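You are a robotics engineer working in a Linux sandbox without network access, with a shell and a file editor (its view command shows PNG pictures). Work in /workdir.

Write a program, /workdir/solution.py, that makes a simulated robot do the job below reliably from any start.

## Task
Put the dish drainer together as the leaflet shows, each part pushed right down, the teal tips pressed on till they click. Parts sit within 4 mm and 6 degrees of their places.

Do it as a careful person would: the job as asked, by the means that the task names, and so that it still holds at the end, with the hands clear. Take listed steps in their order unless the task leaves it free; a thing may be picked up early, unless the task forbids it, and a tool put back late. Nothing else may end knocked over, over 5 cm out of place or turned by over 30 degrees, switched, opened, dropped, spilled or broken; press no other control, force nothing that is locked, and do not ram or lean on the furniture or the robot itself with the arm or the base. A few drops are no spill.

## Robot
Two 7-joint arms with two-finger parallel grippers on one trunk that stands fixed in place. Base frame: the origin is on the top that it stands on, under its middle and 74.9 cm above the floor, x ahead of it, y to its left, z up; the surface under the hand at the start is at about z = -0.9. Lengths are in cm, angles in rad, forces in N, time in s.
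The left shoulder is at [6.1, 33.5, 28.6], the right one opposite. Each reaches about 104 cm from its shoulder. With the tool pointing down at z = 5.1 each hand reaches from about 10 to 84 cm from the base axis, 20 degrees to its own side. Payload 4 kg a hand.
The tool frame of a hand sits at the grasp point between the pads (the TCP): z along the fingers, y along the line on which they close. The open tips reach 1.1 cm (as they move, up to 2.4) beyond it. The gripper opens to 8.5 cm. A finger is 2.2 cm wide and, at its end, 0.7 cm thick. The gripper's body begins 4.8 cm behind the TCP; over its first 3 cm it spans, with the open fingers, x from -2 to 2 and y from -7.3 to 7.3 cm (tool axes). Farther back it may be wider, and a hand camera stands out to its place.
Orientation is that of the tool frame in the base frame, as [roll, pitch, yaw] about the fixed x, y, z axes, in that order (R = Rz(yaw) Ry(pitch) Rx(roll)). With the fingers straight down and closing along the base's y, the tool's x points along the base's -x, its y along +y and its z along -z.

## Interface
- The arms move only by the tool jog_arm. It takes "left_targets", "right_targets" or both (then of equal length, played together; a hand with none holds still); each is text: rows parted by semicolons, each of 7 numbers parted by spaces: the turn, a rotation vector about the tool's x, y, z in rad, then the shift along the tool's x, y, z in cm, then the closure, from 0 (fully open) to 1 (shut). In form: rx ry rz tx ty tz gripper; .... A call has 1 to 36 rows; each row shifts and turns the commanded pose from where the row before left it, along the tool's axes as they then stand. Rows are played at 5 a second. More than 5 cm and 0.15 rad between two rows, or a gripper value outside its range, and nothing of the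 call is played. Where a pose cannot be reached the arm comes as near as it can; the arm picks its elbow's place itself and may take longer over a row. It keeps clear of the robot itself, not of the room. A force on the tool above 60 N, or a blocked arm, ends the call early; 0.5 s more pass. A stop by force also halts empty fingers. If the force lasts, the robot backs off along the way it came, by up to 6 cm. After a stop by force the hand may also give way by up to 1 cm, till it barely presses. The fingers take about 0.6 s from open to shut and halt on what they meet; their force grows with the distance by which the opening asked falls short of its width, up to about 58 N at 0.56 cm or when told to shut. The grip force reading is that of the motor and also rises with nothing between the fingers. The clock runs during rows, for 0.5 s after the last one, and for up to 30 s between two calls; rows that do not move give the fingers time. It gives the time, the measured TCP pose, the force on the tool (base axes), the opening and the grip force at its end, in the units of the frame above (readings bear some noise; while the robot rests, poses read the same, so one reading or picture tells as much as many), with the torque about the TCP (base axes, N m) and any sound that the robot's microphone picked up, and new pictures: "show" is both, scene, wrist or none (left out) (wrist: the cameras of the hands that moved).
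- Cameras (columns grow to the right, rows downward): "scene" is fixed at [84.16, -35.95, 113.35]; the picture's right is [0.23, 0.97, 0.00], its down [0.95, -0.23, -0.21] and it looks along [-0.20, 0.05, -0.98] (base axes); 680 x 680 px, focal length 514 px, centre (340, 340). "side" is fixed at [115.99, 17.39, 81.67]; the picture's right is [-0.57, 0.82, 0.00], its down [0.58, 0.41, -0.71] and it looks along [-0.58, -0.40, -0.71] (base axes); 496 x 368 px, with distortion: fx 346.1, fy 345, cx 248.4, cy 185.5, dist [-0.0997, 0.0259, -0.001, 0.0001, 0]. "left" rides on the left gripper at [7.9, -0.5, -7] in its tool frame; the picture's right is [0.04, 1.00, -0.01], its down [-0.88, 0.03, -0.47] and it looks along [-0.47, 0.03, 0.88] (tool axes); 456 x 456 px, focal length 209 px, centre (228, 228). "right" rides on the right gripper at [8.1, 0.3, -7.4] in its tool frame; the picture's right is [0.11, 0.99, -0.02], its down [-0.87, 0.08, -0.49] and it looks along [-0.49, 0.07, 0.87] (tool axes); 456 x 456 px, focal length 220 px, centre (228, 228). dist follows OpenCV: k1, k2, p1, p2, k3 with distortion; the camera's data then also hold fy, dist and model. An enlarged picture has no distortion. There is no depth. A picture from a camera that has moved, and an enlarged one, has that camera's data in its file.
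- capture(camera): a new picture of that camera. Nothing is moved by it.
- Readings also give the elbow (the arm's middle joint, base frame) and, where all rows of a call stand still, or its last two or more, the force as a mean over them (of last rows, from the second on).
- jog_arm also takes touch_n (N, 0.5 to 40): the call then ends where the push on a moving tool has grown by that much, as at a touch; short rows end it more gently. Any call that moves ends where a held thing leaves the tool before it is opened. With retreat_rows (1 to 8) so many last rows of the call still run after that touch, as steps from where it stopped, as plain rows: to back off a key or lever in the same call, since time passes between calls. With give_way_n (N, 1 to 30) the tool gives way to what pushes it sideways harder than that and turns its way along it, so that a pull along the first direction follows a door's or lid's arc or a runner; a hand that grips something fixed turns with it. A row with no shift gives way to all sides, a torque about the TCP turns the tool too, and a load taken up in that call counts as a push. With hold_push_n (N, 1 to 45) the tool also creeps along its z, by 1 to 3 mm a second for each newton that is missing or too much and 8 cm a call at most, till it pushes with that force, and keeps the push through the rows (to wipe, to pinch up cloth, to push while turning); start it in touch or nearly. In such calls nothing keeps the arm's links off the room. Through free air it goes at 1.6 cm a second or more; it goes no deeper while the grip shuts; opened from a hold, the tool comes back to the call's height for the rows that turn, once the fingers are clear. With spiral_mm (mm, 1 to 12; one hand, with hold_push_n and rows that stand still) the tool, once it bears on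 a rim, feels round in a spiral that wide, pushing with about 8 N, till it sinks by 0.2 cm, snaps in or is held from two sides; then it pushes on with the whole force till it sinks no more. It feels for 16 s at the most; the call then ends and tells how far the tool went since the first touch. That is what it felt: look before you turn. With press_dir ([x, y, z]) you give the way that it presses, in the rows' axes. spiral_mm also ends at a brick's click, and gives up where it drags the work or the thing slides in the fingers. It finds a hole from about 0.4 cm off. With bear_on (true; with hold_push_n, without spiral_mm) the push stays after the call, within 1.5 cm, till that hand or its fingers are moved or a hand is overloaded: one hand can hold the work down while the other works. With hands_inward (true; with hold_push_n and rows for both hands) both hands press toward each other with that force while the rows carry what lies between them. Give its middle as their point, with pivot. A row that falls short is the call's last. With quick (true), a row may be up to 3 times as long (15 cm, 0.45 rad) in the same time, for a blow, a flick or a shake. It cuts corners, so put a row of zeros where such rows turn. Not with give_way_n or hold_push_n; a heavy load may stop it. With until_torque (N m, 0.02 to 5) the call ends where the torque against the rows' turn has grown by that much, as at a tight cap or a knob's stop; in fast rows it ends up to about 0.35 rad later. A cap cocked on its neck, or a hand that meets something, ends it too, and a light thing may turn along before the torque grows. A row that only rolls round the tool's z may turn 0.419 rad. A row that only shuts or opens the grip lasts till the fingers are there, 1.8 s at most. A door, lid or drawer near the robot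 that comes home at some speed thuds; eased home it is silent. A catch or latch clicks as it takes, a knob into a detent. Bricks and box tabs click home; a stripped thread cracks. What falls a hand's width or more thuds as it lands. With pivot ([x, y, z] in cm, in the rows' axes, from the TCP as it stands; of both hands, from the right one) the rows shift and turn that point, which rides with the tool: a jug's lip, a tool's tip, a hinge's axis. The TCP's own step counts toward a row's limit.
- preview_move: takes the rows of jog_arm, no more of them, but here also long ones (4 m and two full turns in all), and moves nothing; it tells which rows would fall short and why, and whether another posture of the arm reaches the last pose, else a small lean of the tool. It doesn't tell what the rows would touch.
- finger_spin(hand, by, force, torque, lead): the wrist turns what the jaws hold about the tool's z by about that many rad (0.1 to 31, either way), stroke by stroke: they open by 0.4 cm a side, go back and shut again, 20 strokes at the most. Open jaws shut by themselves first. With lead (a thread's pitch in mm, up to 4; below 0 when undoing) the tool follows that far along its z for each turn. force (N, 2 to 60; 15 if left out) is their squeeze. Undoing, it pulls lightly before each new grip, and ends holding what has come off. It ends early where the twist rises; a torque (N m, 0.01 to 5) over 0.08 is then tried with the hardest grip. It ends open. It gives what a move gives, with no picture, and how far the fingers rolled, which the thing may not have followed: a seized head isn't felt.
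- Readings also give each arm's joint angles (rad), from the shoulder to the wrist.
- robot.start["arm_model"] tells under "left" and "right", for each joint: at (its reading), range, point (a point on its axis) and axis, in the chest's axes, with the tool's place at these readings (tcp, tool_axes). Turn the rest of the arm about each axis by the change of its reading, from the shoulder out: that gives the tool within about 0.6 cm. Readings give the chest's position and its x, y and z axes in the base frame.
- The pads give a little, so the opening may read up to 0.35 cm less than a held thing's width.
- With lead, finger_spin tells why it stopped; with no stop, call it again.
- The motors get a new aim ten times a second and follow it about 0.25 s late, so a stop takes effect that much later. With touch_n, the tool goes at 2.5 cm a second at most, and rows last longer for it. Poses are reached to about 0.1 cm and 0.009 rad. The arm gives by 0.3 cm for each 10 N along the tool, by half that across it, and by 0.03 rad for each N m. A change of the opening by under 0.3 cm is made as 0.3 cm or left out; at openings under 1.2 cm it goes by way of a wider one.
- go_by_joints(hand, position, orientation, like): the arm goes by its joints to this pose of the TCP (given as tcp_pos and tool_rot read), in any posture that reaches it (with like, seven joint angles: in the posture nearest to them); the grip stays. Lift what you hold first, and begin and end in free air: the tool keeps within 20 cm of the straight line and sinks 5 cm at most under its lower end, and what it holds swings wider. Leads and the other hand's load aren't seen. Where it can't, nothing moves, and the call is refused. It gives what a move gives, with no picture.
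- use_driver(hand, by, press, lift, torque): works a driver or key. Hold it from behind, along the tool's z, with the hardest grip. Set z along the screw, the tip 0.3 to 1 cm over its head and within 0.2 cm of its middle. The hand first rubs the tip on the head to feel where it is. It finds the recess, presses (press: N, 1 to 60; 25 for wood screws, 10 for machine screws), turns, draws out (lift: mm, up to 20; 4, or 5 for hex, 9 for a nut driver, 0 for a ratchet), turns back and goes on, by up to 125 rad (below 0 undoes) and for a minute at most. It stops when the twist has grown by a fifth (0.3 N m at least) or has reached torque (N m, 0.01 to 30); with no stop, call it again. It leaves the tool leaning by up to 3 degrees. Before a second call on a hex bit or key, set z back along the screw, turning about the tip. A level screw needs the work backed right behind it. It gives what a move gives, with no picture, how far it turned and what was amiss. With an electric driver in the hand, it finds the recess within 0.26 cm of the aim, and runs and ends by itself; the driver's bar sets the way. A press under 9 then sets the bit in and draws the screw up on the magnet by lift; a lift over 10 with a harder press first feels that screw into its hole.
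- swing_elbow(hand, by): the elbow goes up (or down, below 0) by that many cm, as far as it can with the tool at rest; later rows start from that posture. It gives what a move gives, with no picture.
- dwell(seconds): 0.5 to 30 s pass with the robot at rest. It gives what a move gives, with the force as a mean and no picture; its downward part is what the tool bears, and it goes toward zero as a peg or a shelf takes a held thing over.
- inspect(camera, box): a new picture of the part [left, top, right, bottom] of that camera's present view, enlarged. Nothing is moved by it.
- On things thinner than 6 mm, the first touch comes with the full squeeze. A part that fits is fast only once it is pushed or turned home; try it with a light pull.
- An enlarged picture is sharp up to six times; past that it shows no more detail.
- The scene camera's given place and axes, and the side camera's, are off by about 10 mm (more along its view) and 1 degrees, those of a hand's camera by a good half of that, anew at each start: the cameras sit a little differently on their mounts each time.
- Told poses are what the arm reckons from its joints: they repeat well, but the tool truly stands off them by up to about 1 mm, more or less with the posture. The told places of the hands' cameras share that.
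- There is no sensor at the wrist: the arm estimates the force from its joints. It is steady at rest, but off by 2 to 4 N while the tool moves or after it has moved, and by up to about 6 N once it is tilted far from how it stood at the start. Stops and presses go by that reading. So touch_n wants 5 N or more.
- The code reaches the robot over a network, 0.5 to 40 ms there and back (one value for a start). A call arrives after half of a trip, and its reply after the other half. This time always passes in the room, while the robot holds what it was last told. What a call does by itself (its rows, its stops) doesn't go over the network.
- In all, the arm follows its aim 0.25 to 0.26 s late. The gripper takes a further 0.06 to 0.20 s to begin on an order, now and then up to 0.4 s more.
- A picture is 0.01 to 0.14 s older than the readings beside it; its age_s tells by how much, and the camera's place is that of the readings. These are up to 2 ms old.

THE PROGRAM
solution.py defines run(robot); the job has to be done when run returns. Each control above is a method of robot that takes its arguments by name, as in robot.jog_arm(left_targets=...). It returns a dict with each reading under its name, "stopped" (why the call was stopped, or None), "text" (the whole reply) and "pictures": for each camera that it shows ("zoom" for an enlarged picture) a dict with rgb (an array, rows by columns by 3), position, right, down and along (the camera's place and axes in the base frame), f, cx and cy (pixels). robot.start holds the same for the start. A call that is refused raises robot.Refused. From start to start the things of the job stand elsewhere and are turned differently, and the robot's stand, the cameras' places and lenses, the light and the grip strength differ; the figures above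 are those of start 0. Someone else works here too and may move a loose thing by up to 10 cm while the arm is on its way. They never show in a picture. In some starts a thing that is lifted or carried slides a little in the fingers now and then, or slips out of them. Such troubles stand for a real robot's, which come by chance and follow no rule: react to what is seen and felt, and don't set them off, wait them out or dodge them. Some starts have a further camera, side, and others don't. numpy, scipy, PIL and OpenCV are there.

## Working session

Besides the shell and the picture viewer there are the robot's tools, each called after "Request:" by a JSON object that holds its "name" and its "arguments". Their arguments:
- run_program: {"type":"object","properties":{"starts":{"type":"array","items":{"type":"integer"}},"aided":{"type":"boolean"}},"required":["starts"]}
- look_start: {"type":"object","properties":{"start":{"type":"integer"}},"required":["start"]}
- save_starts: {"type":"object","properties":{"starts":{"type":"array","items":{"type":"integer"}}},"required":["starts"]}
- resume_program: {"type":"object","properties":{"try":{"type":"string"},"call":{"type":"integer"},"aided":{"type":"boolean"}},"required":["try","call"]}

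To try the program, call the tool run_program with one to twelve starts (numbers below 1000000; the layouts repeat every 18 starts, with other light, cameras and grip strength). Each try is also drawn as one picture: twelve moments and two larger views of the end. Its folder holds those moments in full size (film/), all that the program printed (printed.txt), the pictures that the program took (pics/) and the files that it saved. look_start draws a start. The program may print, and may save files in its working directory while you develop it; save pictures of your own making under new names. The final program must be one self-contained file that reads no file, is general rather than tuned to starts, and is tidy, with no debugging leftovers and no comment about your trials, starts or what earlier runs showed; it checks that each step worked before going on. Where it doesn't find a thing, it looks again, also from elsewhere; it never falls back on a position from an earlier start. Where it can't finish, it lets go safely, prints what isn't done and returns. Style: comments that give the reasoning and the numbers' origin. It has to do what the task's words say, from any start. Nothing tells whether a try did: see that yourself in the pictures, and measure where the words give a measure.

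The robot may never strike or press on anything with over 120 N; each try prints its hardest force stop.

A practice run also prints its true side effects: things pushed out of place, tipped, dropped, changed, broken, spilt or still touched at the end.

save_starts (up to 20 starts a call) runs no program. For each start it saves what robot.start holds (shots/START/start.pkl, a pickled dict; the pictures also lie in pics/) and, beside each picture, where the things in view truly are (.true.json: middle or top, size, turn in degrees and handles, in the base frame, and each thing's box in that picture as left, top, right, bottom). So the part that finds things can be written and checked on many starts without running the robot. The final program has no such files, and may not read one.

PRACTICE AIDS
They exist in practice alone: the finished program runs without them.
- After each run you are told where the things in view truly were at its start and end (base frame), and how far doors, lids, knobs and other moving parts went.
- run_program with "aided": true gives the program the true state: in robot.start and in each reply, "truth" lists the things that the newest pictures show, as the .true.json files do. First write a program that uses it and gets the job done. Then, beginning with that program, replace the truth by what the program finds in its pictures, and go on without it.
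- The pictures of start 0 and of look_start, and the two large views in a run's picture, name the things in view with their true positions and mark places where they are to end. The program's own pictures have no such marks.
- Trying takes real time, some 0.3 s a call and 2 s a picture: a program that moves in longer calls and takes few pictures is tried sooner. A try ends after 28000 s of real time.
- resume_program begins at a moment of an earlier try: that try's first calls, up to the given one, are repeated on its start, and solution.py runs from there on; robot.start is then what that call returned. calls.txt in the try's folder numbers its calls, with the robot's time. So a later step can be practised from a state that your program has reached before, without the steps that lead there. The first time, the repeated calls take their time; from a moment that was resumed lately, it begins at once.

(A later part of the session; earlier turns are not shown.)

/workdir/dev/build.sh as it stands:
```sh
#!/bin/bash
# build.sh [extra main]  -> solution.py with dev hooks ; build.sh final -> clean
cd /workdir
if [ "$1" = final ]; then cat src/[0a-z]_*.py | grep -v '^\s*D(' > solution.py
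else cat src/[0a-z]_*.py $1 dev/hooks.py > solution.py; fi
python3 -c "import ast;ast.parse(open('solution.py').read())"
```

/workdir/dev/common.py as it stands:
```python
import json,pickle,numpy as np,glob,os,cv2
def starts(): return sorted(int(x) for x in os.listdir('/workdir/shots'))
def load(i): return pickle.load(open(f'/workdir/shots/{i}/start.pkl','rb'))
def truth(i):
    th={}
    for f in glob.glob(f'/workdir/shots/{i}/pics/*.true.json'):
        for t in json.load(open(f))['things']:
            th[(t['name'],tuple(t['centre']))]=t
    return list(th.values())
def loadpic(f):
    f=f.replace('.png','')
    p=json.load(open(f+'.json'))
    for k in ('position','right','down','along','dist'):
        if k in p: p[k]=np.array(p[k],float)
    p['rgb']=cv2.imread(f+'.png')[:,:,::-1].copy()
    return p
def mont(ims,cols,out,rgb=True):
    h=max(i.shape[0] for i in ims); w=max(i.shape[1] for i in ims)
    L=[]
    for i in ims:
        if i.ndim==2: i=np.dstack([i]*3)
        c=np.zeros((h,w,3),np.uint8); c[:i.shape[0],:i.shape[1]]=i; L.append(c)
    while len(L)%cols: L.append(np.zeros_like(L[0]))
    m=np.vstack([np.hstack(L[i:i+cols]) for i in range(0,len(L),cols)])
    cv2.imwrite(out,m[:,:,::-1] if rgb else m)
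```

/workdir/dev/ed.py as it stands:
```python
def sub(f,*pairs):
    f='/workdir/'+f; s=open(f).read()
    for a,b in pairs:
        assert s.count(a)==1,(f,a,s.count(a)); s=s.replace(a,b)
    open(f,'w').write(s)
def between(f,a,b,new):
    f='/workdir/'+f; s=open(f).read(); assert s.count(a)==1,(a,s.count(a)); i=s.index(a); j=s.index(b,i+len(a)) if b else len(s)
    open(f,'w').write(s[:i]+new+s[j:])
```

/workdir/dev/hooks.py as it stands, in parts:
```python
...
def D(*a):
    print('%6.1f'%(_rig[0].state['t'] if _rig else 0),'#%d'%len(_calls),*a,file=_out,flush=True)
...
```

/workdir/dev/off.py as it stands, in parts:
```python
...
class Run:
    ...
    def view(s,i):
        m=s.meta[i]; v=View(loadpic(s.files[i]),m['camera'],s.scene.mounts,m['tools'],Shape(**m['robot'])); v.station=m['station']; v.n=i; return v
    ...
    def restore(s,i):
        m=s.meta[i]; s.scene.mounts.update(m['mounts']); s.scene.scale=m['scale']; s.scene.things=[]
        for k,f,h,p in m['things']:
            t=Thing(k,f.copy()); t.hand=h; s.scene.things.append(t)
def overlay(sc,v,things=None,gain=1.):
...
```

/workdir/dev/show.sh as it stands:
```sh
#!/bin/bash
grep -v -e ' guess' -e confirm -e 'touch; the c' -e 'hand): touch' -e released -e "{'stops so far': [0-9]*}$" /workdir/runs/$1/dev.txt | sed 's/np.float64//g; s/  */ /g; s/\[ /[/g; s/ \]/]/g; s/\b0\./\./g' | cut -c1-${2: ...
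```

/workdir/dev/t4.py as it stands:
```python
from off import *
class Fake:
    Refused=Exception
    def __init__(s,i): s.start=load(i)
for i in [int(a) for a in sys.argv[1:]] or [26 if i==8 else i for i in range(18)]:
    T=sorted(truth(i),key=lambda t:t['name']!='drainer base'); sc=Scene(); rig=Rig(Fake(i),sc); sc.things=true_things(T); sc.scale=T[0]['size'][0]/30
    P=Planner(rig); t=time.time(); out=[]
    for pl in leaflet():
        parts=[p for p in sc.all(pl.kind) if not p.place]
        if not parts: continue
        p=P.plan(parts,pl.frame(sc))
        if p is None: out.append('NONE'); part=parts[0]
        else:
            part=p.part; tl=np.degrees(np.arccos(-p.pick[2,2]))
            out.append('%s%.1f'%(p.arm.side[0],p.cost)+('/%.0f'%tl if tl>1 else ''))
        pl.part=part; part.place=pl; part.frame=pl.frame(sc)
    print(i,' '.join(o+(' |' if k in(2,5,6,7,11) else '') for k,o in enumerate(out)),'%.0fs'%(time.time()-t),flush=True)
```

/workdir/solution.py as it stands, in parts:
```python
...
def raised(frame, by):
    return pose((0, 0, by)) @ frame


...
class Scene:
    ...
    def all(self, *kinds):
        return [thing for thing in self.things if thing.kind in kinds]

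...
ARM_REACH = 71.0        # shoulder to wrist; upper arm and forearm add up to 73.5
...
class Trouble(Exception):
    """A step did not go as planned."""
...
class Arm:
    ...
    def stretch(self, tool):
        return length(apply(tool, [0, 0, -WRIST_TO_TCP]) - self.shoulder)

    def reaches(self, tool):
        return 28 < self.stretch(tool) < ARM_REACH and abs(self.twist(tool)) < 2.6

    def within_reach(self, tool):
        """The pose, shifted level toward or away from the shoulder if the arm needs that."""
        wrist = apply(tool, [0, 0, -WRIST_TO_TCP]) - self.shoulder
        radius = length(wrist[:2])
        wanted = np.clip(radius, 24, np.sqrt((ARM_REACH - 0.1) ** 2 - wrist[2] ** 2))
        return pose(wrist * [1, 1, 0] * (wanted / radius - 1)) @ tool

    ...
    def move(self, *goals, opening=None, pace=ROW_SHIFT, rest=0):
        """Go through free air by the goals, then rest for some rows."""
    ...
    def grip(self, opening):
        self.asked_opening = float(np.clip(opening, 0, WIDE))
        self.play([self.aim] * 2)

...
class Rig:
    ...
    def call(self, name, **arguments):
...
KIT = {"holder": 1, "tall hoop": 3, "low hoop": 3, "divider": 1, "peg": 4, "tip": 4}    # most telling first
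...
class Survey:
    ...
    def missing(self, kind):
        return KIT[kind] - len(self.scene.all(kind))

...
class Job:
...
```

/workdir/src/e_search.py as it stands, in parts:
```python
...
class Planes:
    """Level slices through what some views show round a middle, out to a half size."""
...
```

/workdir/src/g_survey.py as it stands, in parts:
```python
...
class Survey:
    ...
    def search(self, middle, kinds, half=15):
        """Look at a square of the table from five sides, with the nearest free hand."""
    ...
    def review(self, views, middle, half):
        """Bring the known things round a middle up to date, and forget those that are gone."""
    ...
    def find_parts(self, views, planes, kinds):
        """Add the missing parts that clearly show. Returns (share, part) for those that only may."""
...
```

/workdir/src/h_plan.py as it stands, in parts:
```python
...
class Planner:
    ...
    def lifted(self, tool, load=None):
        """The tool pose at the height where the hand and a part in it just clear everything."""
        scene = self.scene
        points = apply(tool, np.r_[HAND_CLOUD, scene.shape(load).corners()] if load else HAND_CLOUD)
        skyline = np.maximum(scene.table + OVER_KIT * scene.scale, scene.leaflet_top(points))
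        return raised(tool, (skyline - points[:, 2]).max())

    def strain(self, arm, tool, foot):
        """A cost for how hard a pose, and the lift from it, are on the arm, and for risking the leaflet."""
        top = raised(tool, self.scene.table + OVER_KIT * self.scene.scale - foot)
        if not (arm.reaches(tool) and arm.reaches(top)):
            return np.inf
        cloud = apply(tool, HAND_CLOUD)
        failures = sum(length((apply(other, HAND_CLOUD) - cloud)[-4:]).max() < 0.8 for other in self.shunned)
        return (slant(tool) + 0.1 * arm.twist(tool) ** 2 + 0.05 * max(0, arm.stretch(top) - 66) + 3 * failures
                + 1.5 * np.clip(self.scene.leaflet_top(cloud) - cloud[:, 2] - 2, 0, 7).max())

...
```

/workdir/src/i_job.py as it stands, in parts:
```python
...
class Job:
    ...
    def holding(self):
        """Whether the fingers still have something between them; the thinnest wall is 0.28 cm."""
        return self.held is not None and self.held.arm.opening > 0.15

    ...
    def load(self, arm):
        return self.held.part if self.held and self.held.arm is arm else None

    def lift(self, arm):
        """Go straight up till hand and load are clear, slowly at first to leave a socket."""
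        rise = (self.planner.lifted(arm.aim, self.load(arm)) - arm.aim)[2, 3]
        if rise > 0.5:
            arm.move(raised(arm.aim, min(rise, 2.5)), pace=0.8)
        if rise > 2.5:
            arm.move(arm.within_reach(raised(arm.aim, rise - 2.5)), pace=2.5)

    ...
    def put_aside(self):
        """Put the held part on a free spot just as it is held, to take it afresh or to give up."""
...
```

```bash
cd /workdir/dev && python3 - <<'E'
from ed import *
sub('src/h_plan.py',('''        if not (arm.reaches(tool) and arm.reaches(top)):
''','''        if not arm.reaches(raised(tool, 2.5)) or arm.stretch(top) > ARM_REACH + 1.5:   # the lift may slant a little
'''),('''0.05 * max(0, arm.stretch(top) - 66)''','''0.012 * max(0, arm.stretch(top) - 66) ** 2'''))
E
cat >> hooks.py <<'E'
# drop practice: only when aided
_rng=np.random.default_rng(); _drop={}
_carry=Job.carry
def _carry2(self,arm,tool):
    if _drop.pop('now',0):
        self.lift(arm)
        path=[arm.within_reach(self.planner.lifted(s,self.load(arm))) for s in arm.path([raised(tool,(arm.aim-tool)[2,3])],pace=3)]
        k=int(_rng.uniform(0,.85)*len(path))
        if k: arm.move(*path[:k],pace=3.5)
        arm.move(*path[k:k+2],pace=2,opening=self.held.grasp.width+1.5); arm.move(rest=3); arm.grip(0)
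        raise Trouble('practice drop')
    _carry(self,arm,tool)
Job.carry=_carry2
_fill=Job.fill
def _fill2(self,place):
    if 'truth' not in self.rig.robot.start: return _fill(self,place)
    if place.part or place.on and not place.on.part or getattr(place,'tried',0): return
    place.tried=1; _drop['now']=_rng.uniform()<DROP_P.get(place.kind,1)
    try: _fill(self,place)
    except Trouble as t:
        D('FAILED',t)
        if self.holding(): self.put_aside()
Job.fill=_fill2
_recount=Survey.recount
def _recount2(self,spot):
    _recount(self,spot)
    if 'truth' in self.rig.robot.start:
        T=self.rig.call('capture',camera='scene').get('truth') or []
        D('  TRUTH',[(t['name'],t['centre'],t['tilt'],t['yaw']) for t in (T['things'] if isinstance(T,dict) else T) if t.get('tilt',0)>6])
        for k in KIT:
            if self.missing(k): D('LOST',k); KIT[k]-=self.missing(k)
Survey.recount=_recount2
_choose=Job.choose
def _choose2(self,place,parts):
    if 'truth' in self.rig.robot.start and (not parts or getattr(place,'none',0)>=2): self.doubt=None; raise Trouble('skipped')
    try: return _choose(self,place,parts)
    except Trouble: place.none=getattr(place,'none',0)+1; raise
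Job.choose=_choose2
_over=Job.look_over
Job.look_over=lambda self: _over(self) if all(p.part for p in self.places) else None
DROP_P={}
E
./build.sh && python3 t4.py 0 4 && python3 -m pyflakes ../solution.py 2>&1 | head
```

```text
0 r0.0 r1.0/9 r2.0/9 | r0.1 r0.1 r0.1 | l0.3 | r3.6/36 | r0.0 r0.1 r0.4/9 r0.7/9 | r0.6/9 r0.7 r1.0/9 2s
4 r0.3 r0.9 r1.6/18 | r0.1 r0.3 r0.6/9 | l0.2 | l0.3 | r1.0/9 l1.1/18 l0.7/9 l0.4/9 | r1.6/18 l1.9/18 l1.3/9 2s
python3.13: No module named pyflakes
```

Request:
{"name": "run_program", "arguments": {"starts": [3,5]}}

```text
start 3: the program ran to its end; ended at 803 s after 676 calls; force stops 0; side effects: none; picture: runs/013_start3/film.png
truly, at the start (base frame, cm): drainer base middle [56.9, 0.9, 1.4], turned 101.0 degrees; tall black hoop middle [65.4, -32.3, 5.4], turned -102.0 degrees; tall black hoop middle [73.8, -27.8, 5.4], turned 165.0 degrees; tall black hoop middle [59.7, -21.8, 5.4], turned 111.0 degrees; low teal hoop middle [71.6, -24.1, 3.7], turned 164.0 degrees; low teal hoop middle [64.0, -26.0, 3.7], turned -48.0 degrees; low teal hoop middle [68.3, -20.0, 3.7], turned -59.0 degrees; black peg middle [67.6, 29.2, 4.9], turned -153.0 degrees; black peg middle [60.0, 31.2, 4.9], turned -98.0 degrees; black peg middle [54.8, 27.3, 4.9], turned 107.0 degrees; black peg middle [50.4, 27.9, 4.9], turned 154.0 degrees; cutlery holder middle [53.7, 39.6, 4.4], turned 137.0 degrees; black divider middle [63.2, 42.2, 5.5], turned 103.0 degrees; teal tip middle [62.7, 33.8, 1.2], turned 30.0 degrees; teal tip middle [59.9, 35.0, 1.2], turned -79.0 degrees; teal tip middle [54.9, 33.1, 1.2], turned 75.0 degrees
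truly, at the end (base frame, cm): drainer base middle [56.9, 0.9, 1.4], turned 101.0 degrees; tall black hoop middle [56.0, -9.1, 6.3], turned -79.0 degrees; tall black hoop middle [56.5, -11.7, 6.3], turned 101.0 degrees; tall black hoop middle [55.5, -6.5, 6.3], turned 101.0 degrees; low teal hoop middle [54.9, -3.8, 4.6], turned 101.0 degrees; low teal hoop middle [54.4, -1.2, 4.6], turned -79.0 degrees; low teal hoop middle [53.9, 1.5, 4.6], turned -79.0 degrees; black peg middle [64.4, -4.0, 5.7], turned 173.0 degrees; black peg middle [65.4, -9.2, 5.7], turned -132.0 degrees; black peg middle [62.3, 6.4, 5.7], turned 87.0 degrees; black peg middle [63.4, 1.1, 5.7], turned 120.0 degrees; cutlery holder middle [52.3, 9.8, 5.3], turned 101.0 degrees; black divider middle [52.3, 9.8, 6.7], turned 101.0 degrees; teal tip middle [63.5, 1.0, 10.3], turned 86.0 degrees; teal tip middle [64.3, -4.1, 10.3], turned -38.0 degrees; teal tip middle [65.4, -9.2, 10.3], turned 101.0 degrees
The dish drainer is put together.

start 5: the program ran to its end; ended at 922 s after 770 calls; force stops 0; side effects: none; picture: runs/013_start5/film.png
truly, at the start (base frame, cm): drainer base middle [46.0, -3.8, 0.7], turned 94.0 degrees; tall black hoop middle [46.9, -35.3, 4.9], turned 56.0 degrees; tall black hoop middle [54.9, -43.0, 4.9], turned -133.0 degrees; tall black hoop middle [58.2, -31.1, 4.9], turned 30.0 degrees; low teal hoop middle [55.5, -40.2, 3.1], turned -128.0 degrees; low teal hoop middle [43.3, -39.4, 3.1], turned 57.0 degrees; low teal hoop middle [46.7, -27.3, 3.1], turned -104.0 degrees; black peg middle [62.9, 19.1, 4.3], turned 67.0 degrees; black peg middle [57.5, 17.5, 4.3], turned -89.0 degrees; black peg middle [52.2, 18.1, 4.3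], turned 49.0 degrees; black peg middle [48.3, 16.9, 4.3], turned -173.0 degrees; cutlery holder middle [53.5, 32.3, 3.9], turned -94.0 degrees; black divider middle [63.8, 30.5, 4.9], turned 88.0 degrees; teal tip middle [62.9, 23.2, 0.6], turned -172.0 degrees; teal tip middle [59.2, 21.5, 0.6], turned 156.0 degrees; teal tip middle [54.9, 21.7, 0.6], turned 61.0 degrees
truly, at the end (base frame, cm): drainer base middle [46.2, -3.7, 0.7], turned 95.0 degrees; tall black hoop middle [43.8, -11.0, 5.8], turned 95.0 degrees; tall black hoop middle [44.0, -13.8, 5.8], turned -85.0 degrees; tall black hoop middle [44.3, -16.6, 5.8], turned 95.0 degrees; low teal hoop middle [43.6, -8.3, 4.0], turned -85.0 degrees; low teal hoop middle [43.3, -5.5, 4.0], turned 95.0 degrees; low teal hoop middle [43.1, -2.8, 4.0], turned -85.0 degrees; black peg middle [53.2, -9.6, 5.2], turned 33.0 degrees; black peg middle [53.7, -15.0, 5.2], turned -114.0 degrees; black peg middle [52.8, -4.1, 5.2], turned 23.0 degrees; black peg middle [52.3, 1.3, 5.2], turned 160.0 degrees; cutlery holder middle [42.3, 6.0, 4.8], turned -85.0 degrees; black divider middle [42.3, 6.0, 6.2], turned 95.0 degrees; teal tip middle [53.2, -9.6, 9.9], turned -109.0 degrees; teal tip middle [52.3, 1.3, 9.9], turned -96.0 degrees; teal tip middle [52.8, -4.1, 9.9], turned 168.0 degrees
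The dish drainer is put together.
```

```bash
cd /workdir && cat > dev/sum.py <<'E'
import sys,re,glob
for d in sorted(sum([glob.glob('/workdir/runs/'+a) for a in sys.argv[1:]],[])):
    odd=[];cur='-';pre=[];si=[];C=[];F={};n=0
    for l in open(d+'/dev.txt'):
        w=l.split()
        if len(w)<3: continue
        if w[2]=='===' and w[3]=='PLAN': cur=w[4];n+=1
        elif w[2]=='pre-grasp': pre.append((float(w[3]),cur))
        elif w[2]=='sight': si.append((float(re.findall(r' ([\d.]+)/\d+',l)[-1]),cur))
        elif w[2]=='push': F[cur]=max(F.get(cur,0),int(w[3]))
        elif w[2]=='CHECK':
            v=[float(x) for x in re.findall(r'\[(.*?)\]',l)[0].split()]; C.append((float(w[3]),(v[0]**2+v[1]**2)**.5,v[2],float(re.findall(r'tilt ([\d.]+)',l)[0])))
        elif w[2] in('TROUBLE','SLID','DROPPED','BASE','RETRY','gone?','RELAY','FINAL','FOUND','DOUBTFUL','===','LOST','FAILED') or w[2]=='>' and 'touch' not in l.split('}',1)[1] and 'snap' not in l: odd.append(re.sub(r'(\.\d\d)\d+',r'\1',re.sub(r'\s+',' ',l.replace('np.float64','').replace('array','')))[:120]+'(%s)'%cur)
    C=C or [(0,0,0,0)]
    print(d.split('/')[-1],'plans',n,'pre',min(pre+[(9,)]),'sight',min(si+[(9,)]),'F',{k:f for k,f in F.items() if f>20},
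      'check>=%.2f lat<=%.2f z %.2f..%.2f tilt<=%.3f'%(min(c[0] for c in C),max(c[1] for c in C),min(c[2] for c in C),max(c[2] for c in C),max(c[3] for c in C)),'|',l.strip()[:23])
    for o in odd[:int(__import__('os').environ.get('N',14))]: print('   ',o)
E
python3 dev/sum.py '013*'; grep confirm runs/013_start5/dev.txt | awk '{print $4,$5,$6}' | tr '\n' ';'; bash dev/show.sh 013_start5 150 | sed -n '/PLAN 13/,$p'
```

```text
013_start3 plans 16 pre (0.64, '9') sight (0.79, '12') F {'8': 26} check>=0.69 lat<=0.30 z -0.12..0.18 tilt<=0.062 | 803.0 #676 real 1107 s;
     341.4 #297 SLID ((0.91), 264) 112.99 114.5 (5)
     392.0 #332 SLID ((0.92), 509) 220.5 222.0 (6)
     476.8 #402 SLID ((0.90), 116) 50.0 52.50 (8)
     551.0 #471 SLID ((0.87), 98) 40.0 44.00 (10)
     604.9 #519 BASE LOST 0.71 (11)
013_start5 plans 16 pre (0.84, '7') sight (0.82, '7') F {'12': 31, '13': 37, '14': 37, '15': 31} check>=0.53 lat<=0.21 z -0.16..0.35 tilt<=0.053 | 921.6 #770 real 1364 s;
     290.9 #259 SLID ((0.96), 300) 141.0 142.0 (3)
     321.7 #288 SLID ((0.94), 279) 126.5 129.5 (4)
     355.1 #319 SLID ((0.94), 276) 127.0 129.0 (5)
     408.6 #357 SLID ((0.85), 501) 178.50 189.99 (6)
     444.3 #389 SLID ((0.81), 211) 69.5 71.5 (7)
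     487.8 #420 SLID ((0.95), 111) 53.5 54.00 (8)
     521.1 #452 SLID ((0.97), 109) 54.50 55.5 (9)
     558.9 #489 SLID ((0.91), 105) 46.5 47.00 (10)
     676.6 #602 === TAMP 13 tip right (13)
     761.1 #663 === TAMP 14 tip right (14)
     845.0 #723 === TAMP 15 tip left (15)
hoop tray 0.76;peg tray 0.53;holder 0.97 1885;divider 0.38 217;divider 0.88 501;peg 0.82 449;peg 0.79 455;peg 0.8 463;peg 0.68 575;peg 0.12 226;peg 0.3 452;peg 0.68 232;peg 0.07 371;peg 0.18 197;peg 0.18 273;peg 0.14 196;peg 0.27 370;peg 0.24 233;peg 0.13 303;peg 0.07 356;tip 1.0 302;tip 0.99 238;tip 1.0 284;tip 0.94 278;tall hoop 0.84;tall hoop 0.93;tall hoop 0.89;low hoop 0.99;low hoop 0.91;low hoop 0.89;peg 0.19 367;peg 0.23 422;peg 0.32 230;peg 0.17 340;peg 0.99 172;peg 0.3 373;peg 0.17 345;peg 0.4 385;peg 0.14 381;peg 0.18 404;peg 0.09 240;peg 0.11 327;peg 0.05 332;peg 0.17 368;peg 0.41 413;peg 0.28 76;peg 0.31 366;peg 0.25 411;peg 0.1 360;peg 0.16 409;peg 0.33 348;peg 0.34 325;peg 0.26 426;peg 0.24 344;peg 0.83 133; 640.0 #568 === PLAN 13 tip left cost .3 at [62.897 23.196 -.245] lean .00 .01 open 3.3 [. . 1.844]
 643.3 #570 pre-grasp 1.0 89 [.028 .003 -.] [-. . -.]
 648.0 #574 pre-grasp .93 89 [.013 .006 -.001] [-. -. .]
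 651.9 #576 gripped 1.64 of 1.68 [-.5, -1.5, 1.1] [-.12 .007 .116]
 657.6 #583 sight 1.64 peg 1.00/173 base .82/423 tip .92/74 [-.03 -.01 .04] [. .005 -.]
 659.5 #586 sight 1.64 peg 1.00/171 base .81/448 tip .92/74 [.02 .02 .05] [.001 .004 .]
 664.3 #589 touch .61 [.095 -.042 .615] [1.0, -.1, -.9]
 665.8 #590 push 12 [-.045 .018 .585] [2.8, -1.1, 11.9] 1.64
 667.3 #591 push 20 [-.105 .068 .445] [.5, -.6, 19.0] 1.64
 668.8 #592 push 26 [-.135 .018 .355] [.1, -.7, 25.4] 1.64
 670.3 #593 push 31 [-.115 .068 .275] [.8, -1.4, 29.8] 1.64
 676.6 #602 CHECK .93 155 [.141 -.027 .347] tilt .053 tip base [46.194 -3.695 -.728]
 676.6 #602 === TAMP 13 tip right
 695.2 #611 CHECK .98 169 [-.024 -.18 .322] tilt .047 tip base [46.144 -3.795 -.789]
 700.6 #614 touch .31 [.112 -.031 .306] [-.2, -.4, 1.1]
 702.1 #615 push 12 [-.128 -.131 .246] [-.5, -1.6, 10.8] .0
 703.6 #616 push 20 [-.108 -.151 .226] [-1.1, -.6, 20.3] .0
 705.1 #617 push 26 [-.058 -.151 .176] [-1.2, -.3, 26.2] .0
 706.6 #618 push 31 [-.088 -.151 .156] [-1.1, -.9, 30.4] .0
 708.1 #619 > jog_arm {'hold_push_n': 37, 'press_dir': [-.015038568954981917, -.021825756140267088, .9996486771923028]} {'heard': 'snap'}
 708.1 #619 push 37 [-.148 -.121 -.244] [-1.4, -.5, 36.0] .0
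 712.2 #626 CHECK .65 169 [.108 .147 .329] tilt .021 tip base [46.175 -3.773 -.811]
 712.2 #626 === PLAN 14 tip left cost .3 at [54.842 21.7 -.248] lean .00 .01 open 3.3 [. . 1.844]
 727.3 #631 pre-grasp 1.0 89 [-.018 -.021 -.] [. . -.]
 732.4 #635 pre-grasp 1.0 89 [.024 .01 -.] [. -. -.]
 736.2 #637 gripped 1.67 of 1.68 [.4, -.6, 1.9] [-.062 .066 -.018]
 742.4 #644 sight 1.67 peg 1.00/215 base .82/461 tip .93/91 [-.07 .05 .02] [.002 -.001 .]
 744.2 #647 sight 1.67 peg .99/193 base .80/477 tip .94/89 [.03 -.03 .08] [-.001 .004 .]
 748.8 #650 touch .64 [.103 -.048 .679] [.1, -.8, 1.8]
 750.3 #651 push 12 [-.077 .102 .569] [1.0, -.8, 11.4] 1.67
 751.8 #652 push 20 [-.077 .072 .489] [1.2, -.9, 18.8] 1.67
 753.3 #653 push 26 [-.087 .152 .329] [1.0, -1.0, 25.3] 1.67
 754.8 #654 push 31 [-.167 .172 .109] [.2, -1.3, 29.3] 1.67
 761.1 #663 CHECK .97 173 [.028 -.079 .308] tilt .025 tip base [46.15 -3.679 -.792]
 761.1 #663 === TAMP 14 tip right
 779.3 #672 CHECK .97 168 [-.156 -.081 .332] tilt .027 tip base [46.184 -3.758 -.719]
 784.6 #675 touch .29 [-.01 .048 .286] [-3.0, .3, 2.7]
 786.1 #676 push 12 [-.1 -.022 .216] [-2.3, .3, 12.2] .0
 787.6 #677 push 20 [-.18 -.012 .216] [-2.5, .4, 20.6] .0
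 789.2 #678 push 26 [-.16 .018 .196] [-3.0, -.3, 26.2] .0
 790.7 #679 push 31 [-.22 -.032 .136] [-2.9, .2, 30.4] .0
 792.2 #680 > jog_arm {'hold_push_n': 37, 'press_dir': [-.006635040207983728, -.027103686464462, .9996106073972366]} {'heard': 'snap'}
 792.2 #680 push 37 [-.2 -.012 -.254] [-2.2, -.7, 36.1] .0
 796.1 #687 CHECK .96 168 [-.152 -.05 -.157] tilt .009 tip base [46.147 -3.785 -.847]
 796.1 #687 === PLAN 15 tip left cost .3 at [59.156 21.536 -.241] lean .00 .00 open 3.3 [. . 1.844]
 811.4 #692 pre-grasp 1.0 89 [.009 -.014 -.] [. . -.]
 816.5 #695 pre-grasp 1.0 89 [.007 . -.001] [. -. -.]
 820.4 #697 gripped 1.64 of 1.68 [.4, -.1, 1.9] [-.032 -.062 -.04]
 826.5 #704 sight 1.64 peg 1.00/215 base .84/395 tip .94/90 [-.06 .01 .12] [-.001 -. .]
 828.4 #707 sight 1.64 peg .98/195 base .80/387 tip .93/90 [-.02 . .06] [. . -.]
 832.9 #710 touch .73 [.113 -.074 .73] [.3, .2, 1.9]
 834.4 #711 push 12 [-.067 .076 .62] [.2, -1.4, 10.6] 1.64
 835.9 #712 push 20 [-.067 .006 .45] [-.7, -1.2, 19.8] 1.64
 837.4 #713 push 26 [-.087 .036 .38] [.5, -1.3, 24.6] 1.64
 838.9 #714 push 31 [-.107 .016 .16] [.5, -1.5, 30.0] 1.64
 845.0 #723 CHECK .98 174 [.015 -.078 .203] tilt .037 tip base [46.156 -3.672 -.804]
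 845.0 #723 === TAMP 15 tip left
 846.6 #728 CHECK .97 173 [.009 -.063 .237] tilt .039 tip base [46.168 -3.643 -.75]
 852.1 #731 touch .29 [.096 -.006 .303] [.1, -.9, .3]
 853.6 #732 push 12 [-.044 .024 .223] [1.0, -1.4, 12.3] .0
 855.1 #733 push 20 [-.004 -.016 .203] [1.2, -1.2, 20.5] .0
 856.6 #734 > jog_arm {'hold_push_n': 26, 'press_dir': [.04679564220184547, .015833097057528875, .998778995027397]} {'heard': 'snap'}
 856.6 #734 push 26 [-.014 .074 -.057] [.9, .5, 24.1] .0
 860.5 #741 CHECK .98 173 [-.011 -.029 -.043] tilt .044 tip base [46.146 -3.648 -.78]
 885.1 #768 CHECK .99 331 [-.117 -.042 -.009] tilt .041 tip base [46.137 -3.702 -.758]
 885.1 #768 CHECK .98 358 [.169 -.011 -.159] tilt .006 tip base [46.138 -3.7 -.758]
 885.1 #768 CHECK .97 355 [.135 .103 -.125] tilt .015 tip base [46.14 -3.698 -.755]
 885.1 #768 CHECK .97 434 [-.081 -.029 -.009] tilt .041 tip base [46.137 -3.707 -.759]
 885.1 #768 CHECK .94 228 [-.045 .069 -.019] tilt .030 peg base [46.137 -3.705 -.761]
 885.1 #768 CHECK .93 236 [.148 -.097 .115] tilt .040 peg base [46.137 -3.704 -.76]
 885.1 #768 CHECK .99 278 [.16 -.132 .091] tilt .042 peg base [46.14 -3.698 -.759]
 885.1 #768 CHECK .93 348 [-.003 .017 -.026] tilt .025 peg base [46.138 -3.706 -.761]
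 885.1 #768 CHECK .53 449 [-.024 .024 .131] tilt .006 divider base [46.136 -3.699 -.75]
 885.1 #768 CHECK .95 2054 [.099 .045 -.012] tilt .010 holder base [46.137 -3.699 -.747]
 885.1 #768 CHECK .93 1080 [-.02 .025 -.002] tilt .009 tall hoop base [46.136 -3.706 -.759]
 885.1 #768 CHECK .89 1055 [-.025 .017 .006] tilt .005 tall hoop base [46.136 -3.705 -.761]
 885.1 #768 CHECK .90 1079 [.022 .033 .012] tilt .001 tall hoop base [46.136 -3.706 -.762]
 885.1 #768 CHECK .92 719 [.006 .022 -.007] tilt .012 low hoop base [46.14 -3.702 -.758]
 885.1 #768 CHECK .92 772 [-.012 .004 -.006] tilt .004 low hoop base [46.136 -3.703 -.757]
 885.1 #768 CHECK .95 808 [.002 -.023 .002] tilt .016 low hoop base [46.139 -3.705 -.757]
 921.6 #770 real 1364 s; calls 1214 s of which pictures 139 s (359)
```

```bash
cd /workdir/dev && grep -h -A1 SLID ../runs/013_start*/dev.txt | grep sight | sed 's/  */ /g' | awk -F'[][]' '{print $2}' | tr '\n' '|'; cat > t3.py <<'E'
# replay the searches of runs
from off import *
import off,re
class FR: pass
def searches(r):
    for l in open(r.d+'/dev.txt'):
        if ' SEARCH ' in l:
            m=re.search(r'\[(.*)\] (\d+) (\d+)',l); yield np.array(eval(m[1])+(0,)),int(m[2]),int(m[3])
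def setup(r,mid,i,n):
    r.restore(i); sc=r.scene
    for t,m in zip(sc.things,r.meta[i]['things']): t.place=m[3] or None
    rig=FR(); rig.scene=sc; return Survey(rig),[r.view(k) for k in range(i,i+n)][::-1]
if __name__=='__main__':
  log=[]; off.D=lambda *a: log.append(a)
  for name in sys.argv[1:]:
    r=Run(name); t0=time.time(); log.clear()
    for k,(mid,i,n) in enumerate(list(searches(r))[:2]):
        S,vs=setup(r,mid,i,n); S.review(vs,mid,15); print([v.shift[:3,3].round(2) for v in vs[::4]])
        S.find_parts(vs,Planes(vs,mid,21),[q for q in KIT if ('hoop' in q)==k])
        if k==0: mont([overlay(r.scene,v) for v in vs[::2][:8]],4,'/tmp/m.png')
    print(name,[(l[1][:4],l[2]) for l in log if l[0] in('  confirm','   fallen') and l[2]>.45],'%.0fs'%(time.time()-t0))
E
python3 t3.py 013_start5
```

```text
-0.01 0.02 -0. | 0.02 -0. 0.04|-0.06 0.07 0.15|-0.09 0.09 0.32| 0.04 -0. 0.05|-0.09 -0.02 -0.01| 0.02 -0.01 -0.03|-0. -0.02 0.02| 0.04 0.05 -0.04| 0.04 -0.01 0.13|-0.04 -0.04 -0.04|-0.02 0.01 0.69|[array([0., 0., 0.]), array([-0.01, -0.01, -0.06]), array([-0.14, -0.04, -0.11]), array([-0.06, -0.01, -0.03]), array([-0.06, -0.04, -0.08])]
[array([0., 0., 0.]), array([ 0.  ,  0.01, -0.01]), array([-0.  ,  0.04, -0.02]), array([-0.03,  0.  , -0.  ]), array([-0.06,  0.02, -0.07])]
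013_start5 [('hold', 0.97), ('divi', 0.88), ('peg', 0.82), ('peg', 0.79), ('peg', 0.8), ('peg', 0.68), ('peg', 0.68), ('tip', 1.0), ('tip', 0.99), ('tip', 1.0), ('tip', 0.94), ('peg', 0.73), ('peg', 0.56), ('tall', 0.84), ('tall', 0.93), ('tall', 0.89), ('low ', 0.99), ('low ', 0.91), ('low ', 0.88)] 13s
```

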